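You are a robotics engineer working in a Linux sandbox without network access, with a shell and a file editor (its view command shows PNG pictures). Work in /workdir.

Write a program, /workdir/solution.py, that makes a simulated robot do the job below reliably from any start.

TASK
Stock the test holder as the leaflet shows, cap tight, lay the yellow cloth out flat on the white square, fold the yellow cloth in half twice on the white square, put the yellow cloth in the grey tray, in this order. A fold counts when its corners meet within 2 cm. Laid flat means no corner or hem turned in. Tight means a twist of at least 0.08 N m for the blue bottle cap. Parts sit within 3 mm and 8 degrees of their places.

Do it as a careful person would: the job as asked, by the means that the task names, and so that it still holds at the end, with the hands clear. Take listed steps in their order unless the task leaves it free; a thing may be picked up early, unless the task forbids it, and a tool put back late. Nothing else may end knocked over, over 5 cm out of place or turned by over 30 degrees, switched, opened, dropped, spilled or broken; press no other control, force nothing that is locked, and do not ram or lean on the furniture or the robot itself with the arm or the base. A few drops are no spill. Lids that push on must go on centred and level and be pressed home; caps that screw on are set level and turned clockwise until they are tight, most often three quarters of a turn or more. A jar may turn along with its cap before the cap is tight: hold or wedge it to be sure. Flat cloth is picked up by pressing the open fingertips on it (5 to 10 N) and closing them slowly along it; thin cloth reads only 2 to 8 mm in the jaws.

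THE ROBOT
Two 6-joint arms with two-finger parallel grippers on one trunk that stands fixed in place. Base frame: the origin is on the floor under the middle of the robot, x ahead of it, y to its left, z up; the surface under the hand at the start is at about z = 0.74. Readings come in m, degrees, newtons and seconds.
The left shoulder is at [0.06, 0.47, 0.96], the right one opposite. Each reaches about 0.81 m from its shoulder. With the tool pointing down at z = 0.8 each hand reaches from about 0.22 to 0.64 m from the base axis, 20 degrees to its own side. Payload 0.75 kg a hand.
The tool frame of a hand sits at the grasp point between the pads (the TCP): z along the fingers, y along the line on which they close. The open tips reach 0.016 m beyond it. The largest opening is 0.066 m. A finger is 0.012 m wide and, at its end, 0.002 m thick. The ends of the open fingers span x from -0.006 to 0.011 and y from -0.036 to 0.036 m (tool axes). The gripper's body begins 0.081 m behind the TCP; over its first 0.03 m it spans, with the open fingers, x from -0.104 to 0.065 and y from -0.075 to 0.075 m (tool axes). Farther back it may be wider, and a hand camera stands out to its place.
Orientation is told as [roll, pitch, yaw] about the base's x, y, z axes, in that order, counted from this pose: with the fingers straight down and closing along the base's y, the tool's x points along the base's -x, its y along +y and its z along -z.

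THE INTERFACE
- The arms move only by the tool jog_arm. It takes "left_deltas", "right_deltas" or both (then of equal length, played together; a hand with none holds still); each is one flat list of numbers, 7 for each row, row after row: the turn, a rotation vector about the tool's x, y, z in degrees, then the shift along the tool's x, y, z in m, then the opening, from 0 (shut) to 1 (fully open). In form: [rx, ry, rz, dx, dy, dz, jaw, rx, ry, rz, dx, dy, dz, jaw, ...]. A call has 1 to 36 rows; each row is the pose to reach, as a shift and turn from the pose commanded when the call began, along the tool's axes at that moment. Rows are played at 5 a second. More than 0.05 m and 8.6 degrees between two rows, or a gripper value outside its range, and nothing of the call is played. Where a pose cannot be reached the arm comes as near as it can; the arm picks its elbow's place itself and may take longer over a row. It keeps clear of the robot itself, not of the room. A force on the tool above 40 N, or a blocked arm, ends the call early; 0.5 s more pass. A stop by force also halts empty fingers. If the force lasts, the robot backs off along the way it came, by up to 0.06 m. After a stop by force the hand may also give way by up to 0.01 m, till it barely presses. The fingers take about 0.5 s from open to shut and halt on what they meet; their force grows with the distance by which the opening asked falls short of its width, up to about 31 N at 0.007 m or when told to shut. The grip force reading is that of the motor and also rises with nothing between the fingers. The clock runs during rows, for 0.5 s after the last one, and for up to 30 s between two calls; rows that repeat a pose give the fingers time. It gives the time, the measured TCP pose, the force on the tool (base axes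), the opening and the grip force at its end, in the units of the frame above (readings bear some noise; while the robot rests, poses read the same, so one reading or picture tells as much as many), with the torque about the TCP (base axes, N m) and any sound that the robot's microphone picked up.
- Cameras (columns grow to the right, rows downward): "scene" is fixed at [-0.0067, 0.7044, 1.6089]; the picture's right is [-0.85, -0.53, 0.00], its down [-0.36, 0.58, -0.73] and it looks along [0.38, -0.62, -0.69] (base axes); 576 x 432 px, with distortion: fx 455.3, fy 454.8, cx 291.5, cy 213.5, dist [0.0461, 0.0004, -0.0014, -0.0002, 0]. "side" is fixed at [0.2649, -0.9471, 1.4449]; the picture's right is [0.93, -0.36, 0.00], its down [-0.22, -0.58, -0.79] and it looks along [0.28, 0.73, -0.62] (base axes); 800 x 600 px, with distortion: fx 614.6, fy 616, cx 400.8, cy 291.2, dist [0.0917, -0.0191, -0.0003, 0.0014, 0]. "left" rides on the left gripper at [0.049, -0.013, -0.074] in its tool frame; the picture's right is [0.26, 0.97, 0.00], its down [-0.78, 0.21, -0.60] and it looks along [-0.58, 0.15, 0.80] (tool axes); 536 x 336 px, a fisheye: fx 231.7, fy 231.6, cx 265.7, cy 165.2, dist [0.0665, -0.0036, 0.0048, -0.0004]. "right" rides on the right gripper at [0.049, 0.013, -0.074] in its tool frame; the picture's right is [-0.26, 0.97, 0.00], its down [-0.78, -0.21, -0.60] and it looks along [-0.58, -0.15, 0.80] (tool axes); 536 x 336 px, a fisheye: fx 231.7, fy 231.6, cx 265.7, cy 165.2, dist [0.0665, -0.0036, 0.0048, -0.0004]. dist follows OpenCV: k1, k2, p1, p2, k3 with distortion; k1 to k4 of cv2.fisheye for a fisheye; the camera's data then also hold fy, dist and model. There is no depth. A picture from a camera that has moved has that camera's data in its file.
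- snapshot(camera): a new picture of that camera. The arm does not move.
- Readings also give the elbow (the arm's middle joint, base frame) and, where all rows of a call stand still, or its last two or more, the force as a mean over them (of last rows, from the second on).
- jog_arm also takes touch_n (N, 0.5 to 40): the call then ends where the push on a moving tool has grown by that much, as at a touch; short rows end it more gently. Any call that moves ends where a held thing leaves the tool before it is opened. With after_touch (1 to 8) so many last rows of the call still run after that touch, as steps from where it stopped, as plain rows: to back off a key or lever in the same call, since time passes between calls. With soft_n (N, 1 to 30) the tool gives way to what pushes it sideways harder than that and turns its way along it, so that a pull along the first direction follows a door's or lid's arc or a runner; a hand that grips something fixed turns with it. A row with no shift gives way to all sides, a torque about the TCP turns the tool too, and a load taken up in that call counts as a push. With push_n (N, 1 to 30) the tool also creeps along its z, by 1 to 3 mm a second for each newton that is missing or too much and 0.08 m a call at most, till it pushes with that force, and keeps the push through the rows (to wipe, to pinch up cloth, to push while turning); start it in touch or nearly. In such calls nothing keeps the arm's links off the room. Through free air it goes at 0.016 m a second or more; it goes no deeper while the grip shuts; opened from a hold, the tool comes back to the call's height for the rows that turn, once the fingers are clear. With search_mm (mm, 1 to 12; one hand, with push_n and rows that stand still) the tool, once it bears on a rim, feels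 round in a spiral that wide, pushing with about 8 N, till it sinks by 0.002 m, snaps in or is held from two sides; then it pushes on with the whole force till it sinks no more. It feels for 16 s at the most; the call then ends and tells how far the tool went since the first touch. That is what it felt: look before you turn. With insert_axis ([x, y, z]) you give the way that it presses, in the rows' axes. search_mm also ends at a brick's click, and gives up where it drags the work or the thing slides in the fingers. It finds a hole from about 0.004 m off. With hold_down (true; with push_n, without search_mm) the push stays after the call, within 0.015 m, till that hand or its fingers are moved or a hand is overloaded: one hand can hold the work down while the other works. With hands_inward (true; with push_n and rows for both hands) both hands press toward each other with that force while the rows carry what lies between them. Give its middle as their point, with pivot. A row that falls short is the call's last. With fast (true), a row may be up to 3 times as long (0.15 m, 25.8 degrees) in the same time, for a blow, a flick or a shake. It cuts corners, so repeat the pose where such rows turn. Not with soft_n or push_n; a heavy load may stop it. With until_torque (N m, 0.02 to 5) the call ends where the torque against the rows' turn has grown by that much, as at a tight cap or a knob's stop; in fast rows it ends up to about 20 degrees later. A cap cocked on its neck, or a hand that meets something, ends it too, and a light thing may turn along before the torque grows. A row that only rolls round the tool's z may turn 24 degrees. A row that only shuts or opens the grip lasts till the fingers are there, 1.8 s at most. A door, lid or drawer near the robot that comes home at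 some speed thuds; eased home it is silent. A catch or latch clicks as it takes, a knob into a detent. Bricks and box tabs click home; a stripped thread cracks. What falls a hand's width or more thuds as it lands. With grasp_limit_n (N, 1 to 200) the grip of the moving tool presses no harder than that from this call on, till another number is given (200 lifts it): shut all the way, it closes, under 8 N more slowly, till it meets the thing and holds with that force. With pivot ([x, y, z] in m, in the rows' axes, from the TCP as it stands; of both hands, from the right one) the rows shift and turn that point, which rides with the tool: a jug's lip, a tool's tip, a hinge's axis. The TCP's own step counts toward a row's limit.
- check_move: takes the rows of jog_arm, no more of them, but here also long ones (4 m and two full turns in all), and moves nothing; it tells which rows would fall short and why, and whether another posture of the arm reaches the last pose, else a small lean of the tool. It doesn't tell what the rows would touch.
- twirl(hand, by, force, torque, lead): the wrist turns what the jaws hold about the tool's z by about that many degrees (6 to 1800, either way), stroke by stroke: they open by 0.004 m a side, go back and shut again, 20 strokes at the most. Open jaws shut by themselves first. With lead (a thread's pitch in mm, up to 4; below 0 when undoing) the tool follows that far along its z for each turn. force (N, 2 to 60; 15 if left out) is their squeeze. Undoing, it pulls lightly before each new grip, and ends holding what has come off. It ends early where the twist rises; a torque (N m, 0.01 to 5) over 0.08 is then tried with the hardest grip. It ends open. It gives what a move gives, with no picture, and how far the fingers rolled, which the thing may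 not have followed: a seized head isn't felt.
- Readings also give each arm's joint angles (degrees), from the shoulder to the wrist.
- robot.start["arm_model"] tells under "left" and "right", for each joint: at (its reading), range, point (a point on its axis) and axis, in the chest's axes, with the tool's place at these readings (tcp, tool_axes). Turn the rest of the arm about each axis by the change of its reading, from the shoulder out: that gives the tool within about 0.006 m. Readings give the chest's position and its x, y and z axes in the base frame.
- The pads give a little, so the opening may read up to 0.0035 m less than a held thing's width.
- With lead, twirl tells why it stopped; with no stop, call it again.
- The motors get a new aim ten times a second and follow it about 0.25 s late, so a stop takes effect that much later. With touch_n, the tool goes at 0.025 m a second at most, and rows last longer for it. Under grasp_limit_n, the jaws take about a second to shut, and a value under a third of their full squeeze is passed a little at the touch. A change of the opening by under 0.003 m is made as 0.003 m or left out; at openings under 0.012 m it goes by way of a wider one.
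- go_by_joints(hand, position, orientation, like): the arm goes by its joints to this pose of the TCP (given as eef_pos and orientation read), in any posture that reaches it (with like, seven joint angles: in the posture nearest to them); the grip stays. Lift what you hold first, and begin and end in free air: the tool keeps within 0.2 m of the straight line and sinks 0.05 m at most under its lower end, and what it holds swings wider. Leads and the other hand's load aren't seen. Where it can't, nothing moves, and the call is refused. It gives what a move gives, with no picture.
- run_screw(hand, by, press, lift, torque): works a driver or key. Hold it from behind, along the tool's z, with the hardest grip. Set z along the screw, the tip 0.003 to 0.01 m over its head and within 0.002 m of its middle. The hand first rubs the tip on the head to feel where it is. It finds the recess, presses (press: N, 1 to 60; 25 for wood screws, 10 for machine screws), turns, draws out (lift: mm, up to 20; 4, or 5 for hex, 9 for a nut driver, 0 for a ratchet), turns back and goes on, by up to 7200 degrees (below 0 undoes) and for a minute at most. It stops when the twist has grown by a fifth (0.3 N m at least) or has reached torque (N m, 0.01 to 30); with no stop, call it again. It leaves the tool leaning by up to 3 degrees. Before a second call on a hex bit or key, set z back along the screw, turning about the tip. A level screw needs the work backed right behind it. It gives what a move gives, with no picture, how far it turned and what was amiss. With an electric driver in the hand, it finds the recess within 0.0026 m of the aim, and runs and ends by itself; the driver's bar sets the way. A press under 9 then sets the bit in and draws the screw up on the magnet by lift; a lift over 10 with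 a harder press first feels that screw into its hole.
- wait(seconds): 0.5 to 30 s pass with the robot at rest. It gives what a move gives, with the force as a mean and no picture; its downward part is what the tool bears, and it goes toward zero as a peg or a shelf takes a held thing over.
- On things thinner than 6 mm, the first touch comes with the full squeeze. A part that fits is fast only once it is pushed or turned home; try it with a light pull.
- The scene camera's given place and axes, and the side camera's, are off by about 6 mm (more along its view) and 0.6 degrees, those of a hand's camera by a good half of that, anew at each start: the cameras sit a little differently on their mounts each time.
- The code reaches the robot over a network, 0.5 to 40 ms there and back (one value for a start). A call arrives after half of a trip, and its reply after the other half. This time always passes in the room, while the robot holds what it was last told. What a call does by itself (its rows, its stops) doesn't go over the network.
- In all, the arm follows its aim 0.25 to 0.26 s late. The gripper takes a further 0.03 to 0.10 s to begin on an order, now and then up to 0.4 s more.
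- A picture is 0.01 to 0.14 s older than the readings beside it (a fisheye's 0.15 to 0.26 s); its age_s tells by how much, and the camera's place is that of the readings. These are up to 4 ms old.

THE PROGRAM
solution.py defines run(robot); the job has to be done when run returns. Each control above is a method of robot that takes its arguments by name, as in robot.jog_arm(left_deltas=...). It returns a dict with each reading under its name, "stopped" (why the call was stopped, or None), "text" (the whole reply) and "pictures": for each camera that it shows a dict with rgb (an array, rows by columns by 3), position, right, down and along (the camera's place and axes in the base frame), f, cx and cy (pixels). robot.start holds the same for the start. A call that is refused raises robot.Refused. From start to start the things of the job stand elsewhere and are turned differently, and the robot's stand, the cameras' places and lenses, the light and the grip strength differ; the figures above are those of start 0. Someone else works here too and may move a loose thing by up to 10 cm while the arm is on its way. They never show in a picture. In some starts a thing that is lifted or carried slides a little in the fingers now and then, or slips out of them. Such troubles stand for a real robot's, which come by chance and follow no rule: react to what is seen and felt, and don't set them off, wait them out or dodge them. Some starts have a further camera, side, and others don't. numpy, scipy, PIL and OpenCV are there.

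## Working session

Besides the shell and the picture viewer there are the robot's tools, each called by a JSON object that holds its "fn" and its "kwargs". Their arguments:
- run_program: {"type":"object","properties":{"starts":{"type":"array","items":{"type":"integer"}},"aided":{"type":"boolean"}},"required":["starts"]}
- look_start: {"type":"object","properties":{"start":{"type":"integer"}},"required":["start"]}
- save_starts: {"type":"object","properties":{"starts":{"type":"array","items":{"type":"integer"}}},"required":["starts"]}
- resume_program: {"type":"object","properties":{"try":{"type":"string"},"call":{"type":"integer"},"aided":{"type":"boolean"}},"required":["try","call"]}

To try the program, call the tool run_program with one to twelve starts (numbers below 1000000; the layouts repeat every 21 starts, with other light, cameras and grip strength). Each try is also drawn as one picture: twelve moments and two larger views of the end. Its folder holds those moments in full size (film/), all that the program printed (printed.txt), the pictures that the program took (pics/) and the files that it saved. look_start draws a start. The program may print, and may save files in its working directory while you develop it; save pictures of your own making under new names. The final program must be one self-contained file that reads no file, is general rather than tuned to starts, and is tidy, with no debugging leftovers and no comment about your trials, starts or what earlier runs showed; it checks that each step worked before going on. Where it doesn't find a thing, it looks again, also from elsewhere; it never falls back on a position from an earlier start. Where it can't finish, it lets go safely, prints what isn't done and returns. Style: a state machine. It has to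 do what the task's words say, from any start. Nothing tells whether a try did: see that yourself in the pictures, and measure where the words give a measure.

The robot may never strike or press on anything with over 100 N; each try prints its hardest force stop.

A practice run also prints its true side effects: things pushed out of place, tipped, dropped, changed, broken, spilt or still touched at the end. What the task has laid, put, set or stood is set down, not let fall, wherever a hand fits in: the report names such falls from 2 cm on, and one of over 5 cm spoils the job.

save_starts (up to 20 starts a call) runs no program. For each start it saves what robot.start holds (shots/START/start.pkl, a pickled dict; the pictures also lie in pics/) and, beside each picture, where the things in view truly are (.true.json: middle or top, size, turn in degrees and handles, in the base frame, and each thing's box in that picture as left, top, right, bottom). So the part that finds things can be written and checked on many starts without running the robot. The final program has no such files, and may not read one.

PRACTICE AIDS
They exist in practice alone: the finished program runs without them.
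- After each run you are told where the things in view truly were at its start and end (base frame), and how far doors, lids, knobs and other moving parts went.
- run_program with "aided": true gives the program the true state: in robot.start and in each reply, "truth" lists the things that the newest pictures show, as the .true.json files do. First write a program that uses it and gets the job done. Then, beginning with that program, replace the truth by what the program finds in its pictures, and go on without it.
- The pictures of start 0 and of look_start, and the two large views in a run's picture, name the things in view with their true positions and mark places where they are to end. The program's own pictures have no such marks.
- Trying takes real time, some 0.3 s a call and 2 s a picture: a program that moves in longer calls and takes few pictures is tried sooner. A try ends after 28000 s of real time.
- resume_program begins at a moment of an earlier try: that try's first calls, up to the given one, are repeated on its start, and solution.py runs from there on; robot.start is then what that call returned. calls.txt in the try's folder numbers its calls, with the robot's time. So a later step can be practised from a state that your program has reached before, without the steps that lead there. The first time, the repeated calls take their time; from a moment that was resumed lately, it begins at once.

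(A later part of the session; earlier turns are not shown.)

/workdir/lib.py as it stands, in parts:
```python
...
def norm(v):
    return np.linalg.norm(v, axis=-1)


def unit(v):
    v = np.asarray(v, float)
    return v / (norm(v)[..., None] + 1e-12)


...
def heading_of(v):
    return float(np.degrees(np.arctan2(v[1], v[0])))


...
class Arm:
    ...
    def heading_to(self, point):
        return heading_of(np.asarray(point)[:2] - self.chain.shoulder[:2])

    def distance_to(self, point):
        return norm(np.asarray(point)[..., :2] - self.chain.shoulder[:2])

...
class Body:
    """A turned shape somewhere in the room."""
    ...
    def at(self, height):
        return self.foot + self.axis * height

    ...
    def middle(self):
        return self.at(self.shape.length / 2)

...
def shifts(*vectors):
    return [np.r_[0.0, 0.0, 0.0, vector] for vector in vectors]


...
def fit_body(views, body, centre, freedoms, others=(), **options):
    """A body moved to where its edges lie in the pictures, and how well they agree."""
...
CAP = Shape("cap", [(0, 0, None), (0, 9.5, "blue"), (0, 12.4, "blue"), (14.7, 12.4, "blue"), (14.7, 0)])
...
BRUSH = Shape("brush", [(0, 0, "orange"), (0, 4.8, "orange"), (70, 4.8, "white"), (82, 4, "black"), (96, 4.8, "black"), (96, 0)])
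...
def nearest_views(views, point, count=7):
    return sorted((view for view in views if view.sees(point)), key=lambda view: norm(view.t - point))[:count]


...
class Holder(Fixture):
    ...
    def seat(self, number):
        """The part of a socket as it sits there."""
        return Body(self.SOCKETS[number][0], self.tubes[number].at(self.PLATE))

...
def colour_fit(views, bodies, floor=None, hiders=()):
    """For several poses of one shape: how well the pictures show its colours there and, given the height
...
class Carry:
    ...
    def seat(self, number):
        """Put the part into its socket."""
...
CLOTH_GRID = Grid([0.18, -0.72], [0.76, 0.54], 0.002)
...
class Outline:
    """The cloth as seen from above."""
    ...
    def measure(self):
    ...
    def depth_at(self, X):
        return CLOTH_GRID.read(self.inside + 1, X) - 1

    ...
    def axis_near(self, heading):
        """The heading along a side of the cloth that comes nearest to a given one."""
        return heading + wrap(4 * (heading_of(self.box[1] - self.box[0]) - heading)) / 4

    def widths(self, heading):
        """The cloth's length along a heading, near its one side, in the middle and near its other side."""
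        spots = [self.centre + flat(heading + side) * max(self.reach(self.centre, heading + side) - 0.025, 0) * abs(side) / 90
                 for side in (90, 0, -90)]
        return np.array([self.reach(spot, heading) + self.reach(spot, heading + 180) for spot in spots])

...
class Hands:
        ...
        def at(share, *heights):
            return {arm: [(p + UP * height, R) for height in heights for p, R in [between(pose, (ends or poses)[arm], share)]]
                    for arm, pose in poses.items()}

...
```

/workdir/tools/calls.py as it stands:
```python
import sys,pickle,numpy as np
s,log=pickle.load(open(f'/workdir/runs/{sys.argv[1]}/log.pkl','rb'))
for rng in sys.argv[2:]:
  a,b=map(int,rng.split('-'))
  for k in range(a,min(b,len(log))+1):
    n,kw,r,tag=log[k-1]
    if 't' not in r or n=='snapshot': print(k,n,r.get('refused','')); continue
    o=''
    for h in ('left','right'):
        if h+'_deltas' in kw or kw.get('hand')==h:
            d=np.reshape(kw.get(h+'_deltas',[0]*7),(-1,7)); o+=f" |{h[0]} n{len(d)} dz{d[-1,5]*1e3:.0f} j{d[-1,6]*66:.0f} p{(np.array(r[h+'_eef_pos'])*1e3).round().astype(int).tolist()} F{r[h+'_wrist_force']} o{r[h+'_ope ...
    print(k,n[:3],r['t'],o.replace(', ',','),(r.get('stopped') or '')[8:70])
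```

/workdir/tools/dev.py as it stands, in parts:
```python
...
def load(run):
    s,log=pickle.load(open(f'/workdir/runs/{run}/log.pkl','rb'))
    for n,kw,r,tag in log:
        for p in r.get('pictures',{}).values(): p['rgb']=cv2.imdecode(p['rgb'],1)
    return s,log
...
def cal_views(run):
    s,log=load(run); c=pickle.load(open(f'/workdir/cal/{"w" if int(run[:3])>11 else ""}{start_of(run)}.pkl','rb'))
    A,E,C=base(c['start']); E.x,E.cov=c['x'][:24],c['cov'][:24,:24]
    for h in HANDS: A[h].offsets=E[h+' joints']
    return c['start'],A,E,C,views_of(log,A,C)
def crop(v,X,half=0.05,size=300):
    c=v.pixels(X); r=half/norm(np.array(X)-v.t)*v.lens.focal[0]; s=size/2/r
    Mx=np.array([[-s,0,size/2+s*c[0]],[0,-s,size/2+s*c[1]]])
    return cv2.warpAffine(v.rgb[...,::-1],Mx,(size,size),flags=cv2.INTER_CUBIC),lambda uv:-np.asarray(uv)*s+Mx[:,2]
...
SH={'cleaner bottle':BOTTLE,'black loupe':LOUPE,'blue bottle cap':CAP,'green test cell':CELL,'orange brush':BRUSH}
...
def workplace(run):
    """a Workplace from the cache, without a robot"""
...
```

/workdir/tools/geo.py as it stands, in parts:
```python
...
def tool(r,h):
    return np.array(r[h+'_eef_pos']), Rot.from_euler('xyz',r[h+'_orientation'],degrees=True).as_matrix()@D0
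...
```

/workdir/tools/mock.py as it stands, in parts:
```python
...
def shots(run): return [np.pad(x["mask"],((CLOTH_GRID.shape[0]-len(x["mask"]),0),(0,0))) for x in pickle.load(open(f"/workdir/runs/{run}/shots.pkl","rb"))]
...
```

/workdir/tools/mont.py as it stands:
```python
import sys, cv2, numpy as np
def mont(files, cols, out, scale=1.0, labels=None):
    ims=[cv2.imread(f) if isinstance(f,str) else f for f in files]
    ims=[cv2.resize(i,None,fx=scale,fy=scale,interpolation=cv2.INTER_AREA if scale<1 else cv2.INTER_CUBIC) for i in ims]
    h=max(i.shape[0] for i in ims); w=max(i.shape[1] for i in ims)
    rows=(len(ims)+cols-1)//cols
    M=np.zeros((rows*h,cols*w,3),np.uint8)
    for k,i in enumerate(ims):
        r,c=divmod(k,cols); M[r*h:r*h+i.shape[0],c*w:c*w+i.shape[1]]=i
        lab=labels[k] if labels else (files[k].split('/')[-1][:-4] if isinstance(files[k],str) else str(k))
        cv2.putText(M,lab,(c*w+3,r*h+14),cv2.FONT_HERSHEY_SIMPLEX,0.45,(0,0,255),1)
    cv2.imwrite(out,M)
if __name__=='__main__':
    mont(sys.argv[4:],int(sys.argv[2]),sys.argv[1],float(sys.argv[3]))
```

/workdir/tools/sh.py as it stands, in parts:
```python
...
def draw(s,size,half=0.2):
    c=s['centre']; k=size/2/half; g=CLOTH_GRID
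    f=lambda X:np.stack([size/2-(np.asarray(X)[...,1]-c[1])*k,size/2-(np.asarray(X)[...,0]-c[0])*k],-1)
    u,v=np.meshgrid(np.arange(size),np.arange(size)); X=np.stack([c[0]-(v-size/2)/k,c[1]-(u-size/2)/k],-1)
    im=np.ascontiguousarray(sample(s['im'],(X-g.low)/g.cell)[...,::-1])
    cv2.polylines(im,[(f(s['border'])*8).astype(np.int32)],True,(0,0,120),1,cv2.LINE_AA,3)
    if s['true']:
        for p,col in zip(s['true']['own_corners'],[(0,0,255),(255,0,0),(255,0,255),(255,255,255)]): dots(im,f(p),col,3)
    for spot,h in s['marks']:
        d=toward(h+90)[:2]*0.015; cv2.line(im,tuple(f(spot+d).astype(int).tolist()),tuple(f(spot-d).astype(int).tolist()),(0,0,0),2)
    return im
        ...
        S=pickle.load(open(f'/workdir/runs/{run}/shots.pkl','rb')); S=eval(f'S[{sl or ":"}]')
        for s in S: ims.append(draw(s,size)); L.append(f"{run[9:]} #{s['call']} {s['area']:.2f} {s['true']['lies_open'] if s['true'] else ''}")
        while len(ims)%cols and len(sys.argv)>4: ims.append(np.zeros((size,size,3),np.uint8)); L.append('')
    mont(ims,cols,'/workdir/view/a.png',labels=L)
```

```bash
cd /workdir && cat > /tmp/sits.py <<'E'
import sys; sys.path.insert(0,'/workdir/tools')
from dev import *
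def score(W,views,goal,goals):
    others=W.holder.tubes+[g for g in goals if g is not goal and (g.shape is not CAP)]
    top=goal.at(goal.shape.length)
    near=nearest_views(views,top,5)
    seen,met=fit_body(near,goal,goal.middle,shifts(*np.diag([.0015,.0015,.002])),others)
    return met,colour_fit(near,[seen],hiders=others)[0],(seen.foot-goal.foot)*1e3
for run in sys.argv[1:]:
    s,A,E,C,V=cal_views(run); W=workplace(run)
    seats=[W.holder.seat(k) for k in range(6)]; goals=seats[:1]+[Body(CAP,seats[0].at(0.0615))]+seats[1:]
    S=[v for v in V if v.tag=='survey']
    blocks=[S[i:i+19] for i in range(0,len(S),19)]
    for B in [blocks[i] for i in sorted({0,min(1,len(blocks)-1),len(blocks)-1})] if blocks else []:
        T=[t for v in B for t in v.truth or [] if t['name'] in SH]
        o=f'{run[9:]:>2} {B[0].k:3d} '
        for g in goals:
            d=min([norm(t['centre']-g.middle) for t in T if SH[t['name']] is g.shape] or [1])
            m,c,e=score(W,B,g,goals); o+=f"|{g.shape.name[:2]}{'*' if d<0.005 else '?' if d<0.04 else ' '} {m:.2f} {c:.2f} {norm(e):3.1f}"
        print(o,flush=True)
E
python3 /tmp/sits.py 020_start0 020_start1 020_start2 020_start4 020_start5 020_start7 020_start9 020_start12 020_start14 020_start16 020_start17
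```

```text
 0   3 |bo  0.45 0.23 1.1|ca  0.30 0.05 2.0|lo  0.44 0.25 1.0|br  0.34 0.11 0.9|ce  0.53 0.09 0.9|ce  0.34 0.07 0.7|ce  0.42 0.08 0.5
 0 161 |bo? 0.63 0.69 1.2|ca? 0.91 0.98 0.5|lo  0.39 0.25 0.6|br  0.44 0.13 2.5|ce  0.51 0.07 1.1|ce  0.34 0.07 1.2|ce  0.46 0.08 0.8
 0 405 |bo? 0.62 0.69 1.2|ca? 0.92 0.98 0.5|lo  0.38 0.25 1.2|br  0.40 0.13 1.8|ce  0.49 0.07 1.0|ce  0.38 0.07 1.4|ce  0.45 0.08 0.9
 1   4 |bo  0.41 0.22 1.0|ca  0.27 0.05 1.9|lo  0.41 0.25 0.6|br  0.37 0.14 0.9|ce  0.43 0.08 0.2|ce  0.38 0.07 0.1|ce  0.45 0.07 1.3
 1 191 |bo? 0.59 0.74 1.4|ca? 0.89 0.85 0.4|lo? 0.67 0.80 0.9|br  0.34 0.13 1.6|ce  0.40 0.08 0.4|ce  0.42 0.07 0.6|ce  0.49 0.07 1.7
 1 369 |bo? 0.60 0.74 1.7|ca? 0.90 0.84 0.4|lo? 0.64 0.87 0.5|br  0.31 0.13 1.8|ce  0.44 0.08 0.3|ce  0.41 0.07 0.2|ce  0.47 0.07 1.2
 2   4 |bo  0.42 0.21 1.1|ca  0.28 0.05 1.2|lo  0.43 0.24 0.7|br  0.48 0.13 1.4|ce  0.55 0.09 2.1|ce  0.44 0.07 0.8|ce  0.40 0.08 1.0
 2 161 |bo? 0.59 0.66 2.0|ca? 0.92 0.98 0.6|lo  0.41 0.20 1.5|br  0.43 0.13 2.0|ce  0.59 0.08 2.0|ce  0.36 0.07 1.1|ce  0.40 0.08 0.8
 2 410 |bo? 0.56 0.66 2.0|ca? 0.87 0.98 0.7|lo  0.38 0.22 0.3|br  0.47 0.13 1.9|ce  0.60 0.08 2.7|ce  0.43 0.07 1.4|ce  0.39 0.08 0.9
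 4   4 |bo  0.44 0.19 1.3|ca  0.20 0.05 2.5|lo  0.48 0.26 2.1|br  0.46 0.12 2.3|ce  0.48 0.08 0.7|ce  0.48 0.06 2.5|ce  0.46 0.07 0.7
 4 196 |bo? 0.64 0.70 1.8|ca? 0.93 0.89 0.5|lo? 0.48 0.38 1.6|br  0.46 0.13 1.0|ce  0.49 0.07 1.7|ce  0.49 0.06 2.3|ce  0.46 0.07 0.7
 4 373 |bo? 0.64 0.70 1.8|ca? 0.93 0.89 0.6|lo? 0.49 0.41 1.8|br  0.42 0.13 1.3|ce  0.52 0.08 1.5|ce  0.52 0.06 2.0|ce  0.42 0.07 1.0
 5   4 |bo  0.44 0.19 0.8|ca  0.27 0.13 0.6|lo  0.43 0.26 1.0|br  0.40 0.16 1.8|ce  0.48 0.08 1.4|ce  0.34 0.08 1.1|ce  0.32 0.07 0.9
 7   4 |bo  0.40 0.19 0.9|ca  0.19 0.05 1.9|lo  0.47 0.26 1.3|br  0.40 0.13 0.5|ce  0.50 0.08 0.9|ce  0.36 0.07 1.1|ce  0.54 0.07 1.6
 7 219 |bo* 0.65 0.73 2.1|ca* 0.91 0.84 0.7|lo* 0.71 0.89 0.8|br  0.41 0.14 1.5|ce  0.48 0.08 0.5|ce  0.33 0.07 0.8|ce  0.48 0.07 1.5
 7 463 |bo* 0.63 0.73 2.4|ca* 0.92 0.85 1.0|lo* 0.73 0.89 0.8|br  0.46 0.13 2.0|ce  0.46 0.08 1.0|ce  0.38 0.07 0.6|ce  0.50 0.07 1.6
 9   3 |bo  0.44 0.17 0.9|ca  0.18 0.05 1.7|lo  0.55 0.24 1.7|br  0.46 0.15 0.8|ce  0.61 0.09 1.7|ce  0.41 0.08 0.2|ce  0.48 0.07 0.5
 9 180 |bo* 0.66 0.71 2.5|ca* 0.93 0.98 0.7|lo  0.49 0.25 0.4|br  0.44 0.15 0.3|ce  0.65 0.08 2.1|ce  0.41 0.07 2.4|ce  0.45 0.07 0.5
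12   4 |bo  0.36 0.22 1.5|ca  0.18 0.05 1.2|lo  0.49 0.26 1.4|br  0.37 0.13 0.5|ce  0.50 0.09 0.9|ce  0.38 0.07 0.3|ce  0.53 0.07 1.4
12 172 |bo* 0.62 0.69 2.4|ca* 0.92 0.93 1.0|lo  0.48 0.33 0.9|br  0.40 0.13 0.9|ce  0.53 0.09 0.9|ce  0.41 0.08 0.6|ce  0.50 0.07 1.3
12 387 |bo* 0.62 0.70 2.2|ca* 0.93 0.94 0.8|lo  0.47 0.34 0.9|br  0.40 0.12 0.4|ce  0.48 0.09 0.7|ce  0.43 0.08 0.8|ce  0.47 0.07 1.4
14   4 |bo  0.43 0.19 1.9|ca  0.29 0.05 1.2|lo  0.50 0.25 1.1|br  0.47 0.13 1.3|ce  0.59 0.09 0.7|ce  0.44 0.07 0.9|ce  0.56 0.08 1.8
14 125 |bo? 0.88 0.99 2.1|ca  0.33 0.05 3.1|lo  0.49 0.30 0.6|br  0.48 0.13 1.0|ce  0.58 0.08 0.9|ce  0.46 0.07 0.4|ce  0.54 0.07 1.8
14 315 |bo? 0.89 0.99 1.9|ca  0.29 0.05 3.0|lo  0.51 0.31 0.8|br  0.43 0.13 0.9|ce  0.61 0.09 1.1|ce  0.38 0.07 0.9|ce  0.54 0.07 1.3
16   4 |bo  0.37 0.19 1.8|ca  0.19 0.06 2.3|lo  0.51 0.25 2.5|br  0.39 0.13 1.0|ce  0.54 0.09 1.5|ce  0.45 0.08 0.1|ce  0.53 0.08 0.6
17   3 |bo  0.43 0.21 1.5|ca  0.14 0.11 1.0|lo  0.54 0.26 0.5|br  0.46 0.15 1.2|ce  0.57 0.08 1.6|ce  0.41 0.08 1.0|ce  0.44 0.07 0.9
```

```bash
cd /workdir && grep -n -B8 -A3 "slipped" runs/020_start4/out.txt | cut -c1-200; python3 tools/calls.py 020_start4 180-193; python3 - <<'E'
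import sys; sys.path.insert(0,'/workdir/tools')
from dev import *
s,A,E,C,V=cal_views('020_start4'); W=workplace(4); X=W.holder.seat(1).middle
print(X,[ (t['centre'],t['tilt']) for v in V[-19:] for t in v.truth if t['name']=='black loupe'][:1])
VV=[v for v in V if 178<v.k<193]+nearest_views(V[-19:],X,4)
mont([crop(v,X if v.k>193 else v.tool[0],0.06,300)[0] for v in VV],6,'/workdir/view/b.png',labels=[f'{v.k} {v.name} {v.tag}' for v in VV])
for st in (1,7):
    W=workplace(st); print(st,[(b.shape.name,b.middle.round(3).tolist(),round(heading_of(b.axis))) for b in W.loose if b.shape is BRUSH],[(round(a.distance_to(b.middle),3),round(a.heading_to(b.middle))) for a in W.arms for b in W.loose if b.shape is BRUSH])
E
```

```text
11-     enter [-0.508 -0.117 -4.648] [ 0.5 -0.4  1.5]
12-     twist 0.12008050950064078 [0.06 0.1  0.08 0.1  0.11 0.2  0.19 0.31] [-0.678  0.569 -5.372] 0.0238
13-     twist 0.12008050950064078 [0.25 0.18 0.34 0.2  0.19 0.32 0.27 0.37] [-0.626 -0.227 -6.308] 0.0226
14-   tight True
15-   check [ 0.565 -0.23  -0.318] 0.81 [0.97] ([0.531, -0.293, 0.815], 0, 72.0, [0.807, 0.822])
16-29.4 163 loupe left [0.656 0.068 0.752] [0. 0. 1.] [0.32  0.04  0.752] lean [45, 45] cpu 1.5
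17-     hold loupe 0.45 0.45 [-1.544  0.115  0.608] 1.1506719356441613
18-207.8 180 loupe right [0.32  0.04  0.752] [0. 0. 1.] direct lean [0, 0] cpu 0.2
19:FAILED Moved('the loupe has slipped out of the fingers') 191 [None, 'stopped in row 25 (right hand): the held thing left the tool; the commanded pose is now the measured one']
20-[('cell', [0.589, -0.415, 0.76], np.float64(1.0)), ('cell', [0.551, -0.158, 0.761], np.float64(1.0)), ('cell', [0.632, -0.153, 0.761], np.float64(1.0)), ('brush', [0.587, -0.087, 0.742], np.float64
21-FAILED Failed('no hand can get at the loupe') 251 [None, None]
22-[('cell', [0.589, -0.415, 0.759], np.float64(1.0)), ('cell', [0.551, -0.158, 0.761], np.float64(1.0)), ('cell', [0.632, -0.153, 0.761], np.float64(1.0)), ('brush', [0.587, -0.087, 0.742], np.float6
180 jog 233.7  |l n3 dz-42 j36 p[327,46,819] F[4.4,-5.7,-4.6] o35.9 g0 
181 jog 241.6  |l n36 dz-209 j58 p[425,420,978] F[7.3,-0.8,-0.1] o56.6 g0 
182 jog 244.8  |l n13 dz-22 j66 p[358,525,999] F[5.9,0.2,1.2] o65.5 g0 
183 jog 249.7  |r n22 dz190 j40 p[318,50,817] F[-6.1,-12.4,0.7] o41.3 g0 
184 wai 250.8  
185 snapshot 
186 jog 251.6  |r n1 dz16 j40 p[321,50,802] F[-6.6,-11.2,1.2] o38.6 g0 
187 jog 253.2  |r n2 dz28 j40 p[322,48,776] F[-3.2,-4.6,2.4] o38.6 g0 
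188 jog 254.1  |r n1 dz-0 j40 p[323,48,771] F[-2.6,-5.7,1.2] o38.6 g0 
189 jog 254.9  |r n1 dz-0 j40 p[323,50,772] F[-3.7,-7.1,1.9] o38.6 g0 
190 jog 256.4  |r n3 dz0 j0 p[324,51,772] F[-1.7,-2.0,1.2] o25.4 g32 
191 jog 262.8  |r n25 dz-50 j0 p[539,-346,805] F[-4.0,-0.5,-0.5] o0.0 g26 in row 25 (right hand): the held thing left the tool; the comm
192 go_ 263.5  |r n1 dz0 j0 p[539,-346,805] F[3.2,-0.4,-1.2] o0.0 g25 
193 jog 266.1  |r n10 dz-201 j66 p[365,-517,1000] F[4.7,-0.8,0.7] o65.9 g0 
[ 0.53 -0.34  0.76] [([0.535, -0.338, 0.766], 69)]
1 [('brush', [0.661, 0.134, 0.743], -97)] [(np.float64(0.688), -29), (np.float64(0.852), 45)]
7 [('brush', [0.614, 0.121, 0.747], -102)] [(np.float64(0.655), -32), (np.float64(0.81), 47)]
```

View /workdir/view/b.png

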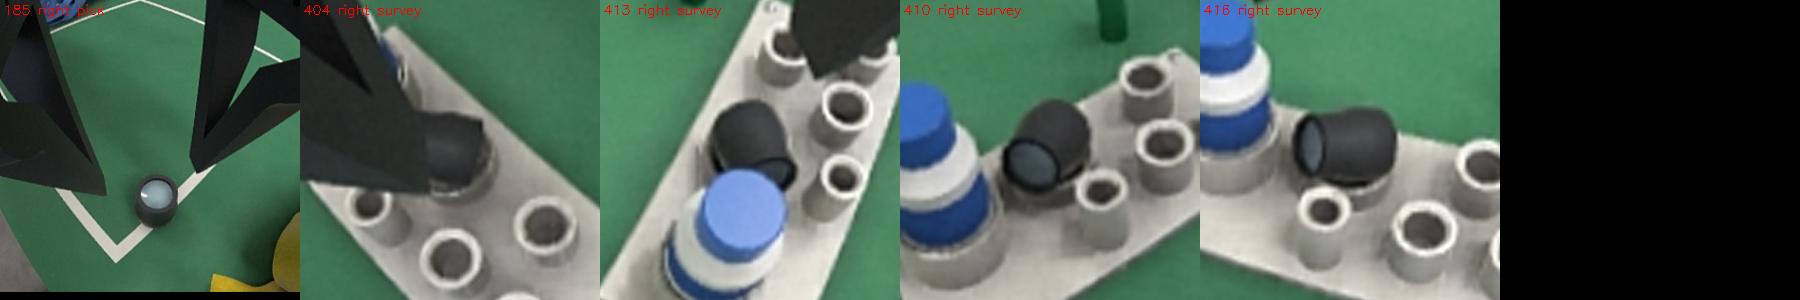

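```bash
cd /workdir && cat > /tmp/flat.py <<'E'
import sys,glob; sys.path.insert(0,'/workdir/tools')
from dev import *
import sh
def outline(x):
    O=Outline.__new__(Outline); O.mask=np.pad(x["mask"],((CLOTH_GRID.shape[0]-len(x["mask"]),0),(0,0))); O.whole=True; O.measure(); return O
def cuts(O):
    out=[]
    for k in range(4):
        c=O.box[k]; u,v=unit(O.box[(k+1)%4]-c),unit(O.box[k-1]-c); P=(O.border-c)@np.stack([u,v],1)
        L=[]
        for a,b in ((0,1),(1,0)):
            m=(P[:,a]>0.035)&(P[:,a]<0.09)&(P[:,b]<0.035)
            L.append(np.polyfit(P[m,a],P[m,b],1) if m.sum()>5 else [0,0])
        (s0,o0),(s1,o1)=L; x=(o1+s1*o0)/(1-s0*s1); y=o0+s0*x
        out.append(((P-[x,y]).sum(1)).min()/2**.5)
    return np.array(out)
ims=[];Ls=[]
for f in sorted(glob.glob('runs/02[3-7]*/shots.pkl')):
    for x in pickle.load(open(f,'rb')):
        if x['area']>0.9 and 'mask' in x and x['true']:
            O=outline(x); a=O.axis_near(0); w=np.r_[O.widths(a),O.widths(a+90)]*1e3; C=np.array(x['true']['own_corners'])
            print(f[5:16],x['call'],round(O.share,2),x['true']['lies_open'],'w',int(w.min()),int(w.max()),'gap',(O.gaps*1e3).round(),'cut',(cuts(O)*1e3).round(),'depth',(O.depth_at(C[:,:2])*1e3).round(),'z',((C[:,2]-.74)*1e3).round(),'top',round((x['true']['top_z']-.74)*1e3))
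            ims.append(sh.draw(x,260,0.17)); Ls.append(f"{f[6:16]} {x['call']} {x['true']['lies_open']}")
mont(ims,7,'/workdir/view/a.png',labels=Ls)
E
python3 /tmp/flat.py
```

```text
025_start26 121 0.92 0.88 w 227 257 gap [12.  4. 11.  7.] cut [6. 3. 5. 6.] depth [-4. -8. -2. 14.] z [5. 1. 1. 1.] top 26
025_start26 147 0.92 0.9 w 223 257 gap [ 9. 27.  8. 16.] cut [-1.  3.  0.  4.] depth [-4. -8. 10.  4.] z [1. 1. 1. 8.] top 15
025_start26 173 0.93 0.89 w 229 257 gap [ 4.  7. 10.  9.] cut [0. 5. 5. 6.] depth [-4. -8. -3.  4.] z [1. 1. 1. 2.] top 19
025_start30 97 0.92 0.88 w 225 261 gap [19.  6.  6.  8.] cut [ 8.  3. -1.  8.] depth [-4.  0.  0.  2.] z [15.  1.  1.  3.] top 15
025_start30 156 0.94 0.9 w 227 255 gap [ 8. 20. 15. 22.] cut [10.  6. 10.  1.] depth [-4.  0. -4. -2.] z [1. 1. 1. 0.] top 17
025_start47 130 0.92 0.89 w 217 252 gap [ 8.  7. 34. 25.] cut [ 6.  1. -3. -2.] depth [-7. -3. 11.  6.] z [9. 1. 4. 1.] top 20
025_start47 162 0.95 0.91 w 231 257 gap [ 7. 13. 16.  5.] cut [-1.  5.  0.  3.] depth [-4. -4.  2.  0.] z [ 1.  1. 11.  1.] top 19
025_start5/ 129 0.92 0.88 w 224 251 gap [33.  0. 34. 12.] cut [ 21. -12.   6.   5.] depth [14. 17.  9.  2.] z [ 1.  1. 10.  1.] top 20
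025_start5/ 155 1.01 0.97 w 247 257 gap [41.  1. 20. 10.] cut [12.  1. 19.  9.] depth [-8. -3.  4.  5.] z [ 1.  1. 13.  1.] top 14
025_start5/ 195 0.91 0.89 w 219 261 gap [13.  3. 18.  0.] cut [ 4.  1. 19. -7.] depth [-5. 12.  4.  2.] z [3. 2. 7. 1.] top 21
025_start68 134 0.9 0.87 w 218 258 gap [19.  8. 21.  5.] cut [ 3.  7. 11.  8.] depth [-5. 15.  3.  3.] z [1. 1. 1. 1.] top 14
025_start68 214 0.94 0.91 w 229 256 gap [ 4.  8.  8. 15.] cut [ 0. -2.  4.  6.] depth [ 0. -4.  1. -5.] z [ 1.  1.  1. 10.] top 13
025_start9/ 98 0.96 0.92 w 244 252 gap [ 3. 14.  2. 13.] cut [ 2. -2. -1. -0.] depth [-7. -3. -4.  7.] z [1. 1. 9. 1.] top 15
026_start30 13 0.92 0.88 w 225 261 gap [20.  4.  6.  9.] cut [9. 1. 1. 6.] depth [-4.  0.  0.  2.] z [15.  1.  1.  3.] top 15
026_start30 32 0.94 0.9 w 230 253 gap [12. 30.  4. 10.] cut [10.  9.  1. -2.] depth [-5.  3.  2.  4.] z [14.  1.  1.  1.] top 16
026_start30 51 0.92 0.89 w 226 257 gap [21.  4. 19.  7.] cut [6. 4. 4. 3.] depth [-4. -3. -3. 11.] z [13.  1.  1.  4.] top 17
026_start30 130 0.94 0.9 w 221 257 gap [13.  4.  8. 16.] cut [-5.  6.  1.  1.] depth [-5. -3. -4. -5.] z [1. 1. 1. 1.] top 20
026_start30 162 0.93 0.87 w 229 259 gap [4. 3. 9. 4.] cut [ 2.  3.  8. -2.] depth [-3. -4.  2.  7.] z [8. 1. 1. 1.] top 23
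027_start26 206 1.03 1.0 w 240 261 gap [ 3.  7.  9. 13.] cut [ 2.  3. -0. -4.] depth [-6. -5. -3.  2.] z [3. 1. 1. 1.] top 15
027_start30 70 0.95 0.92 w 229 256 gap [ 4. 14. 14. 29.] cut [15.  5. 15. 20.] depth [-3. 11. -4. -4.] z [1. 1. 1. 1.] top 23
027_start30 103 1.04 1.0 w 255 259 gap [ 6. 13. 10.  4.] cut [4. 7. 5. 2.] depth [ 0. -1. -5. -4.] z [14.  1.  1.  1.] top 14
027_start30 135 0.95 0.92 w 220 257 gap [11. 37.  9. 11.] cut [14.  1.  4. 12.] depth [-3. -5. -8. -4.] z [1. 1. 1. 1.] top 22
027_start30 167 0.96 0.93 w 235 255 gap [10. 28.  6.  7.] cut [ 2. 13.  2.  5.] depth [-3.  0. -2. -3.] z [1. 1. 5. 1.] top 16
027_start30 200 1.02 0.98 w 241 258 gap [8. 2. 8. 7.] cut [7. 3. 8. 2.] depth [-4. -4. -4. -4.] z [1. 1. 4. 1.] top 16
027_start47 98 0.96 0.92 w 229 255 gap [ 6. 17. 11. 19.] cut [ 6. -4.  0. 10.] depth [ 6. -7. -4.  4.] z [1. 1. 1. 1.] top 16
027_start47 164 1.05 1.0 w 254 261 gap [ 7.  3. 14.  9.] cut [ 5.  5.  7. 13.] depth [ 0. -9. -4. -3.] z [5. 1. 1. 1.] top 10
027_start68 104 0.97 0.94 w 226 262 gap [ 6. 22. 15. 18.] cut [ 6. -4.  1.  8.] depth [ 9. -6. -4. -1.] z [1. 1. 1. 1.] top 19
027_start68 163 1.04 1.0 w 254 261 gap [ 7.  3. 12.  9.] cut [7. 1. 4. 5.] depth [-2. -8. -4. -3.] z [1. 1. 1. 1.] top 10
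027_start9/ 137 1.02 1.0 w 247 259 gap [ 2. 10. 12.  5.] cut [1. 4. 4. 4.] depth [-5. -2. -6. -3.] z [1. 5. 1. 1.] top 14
```

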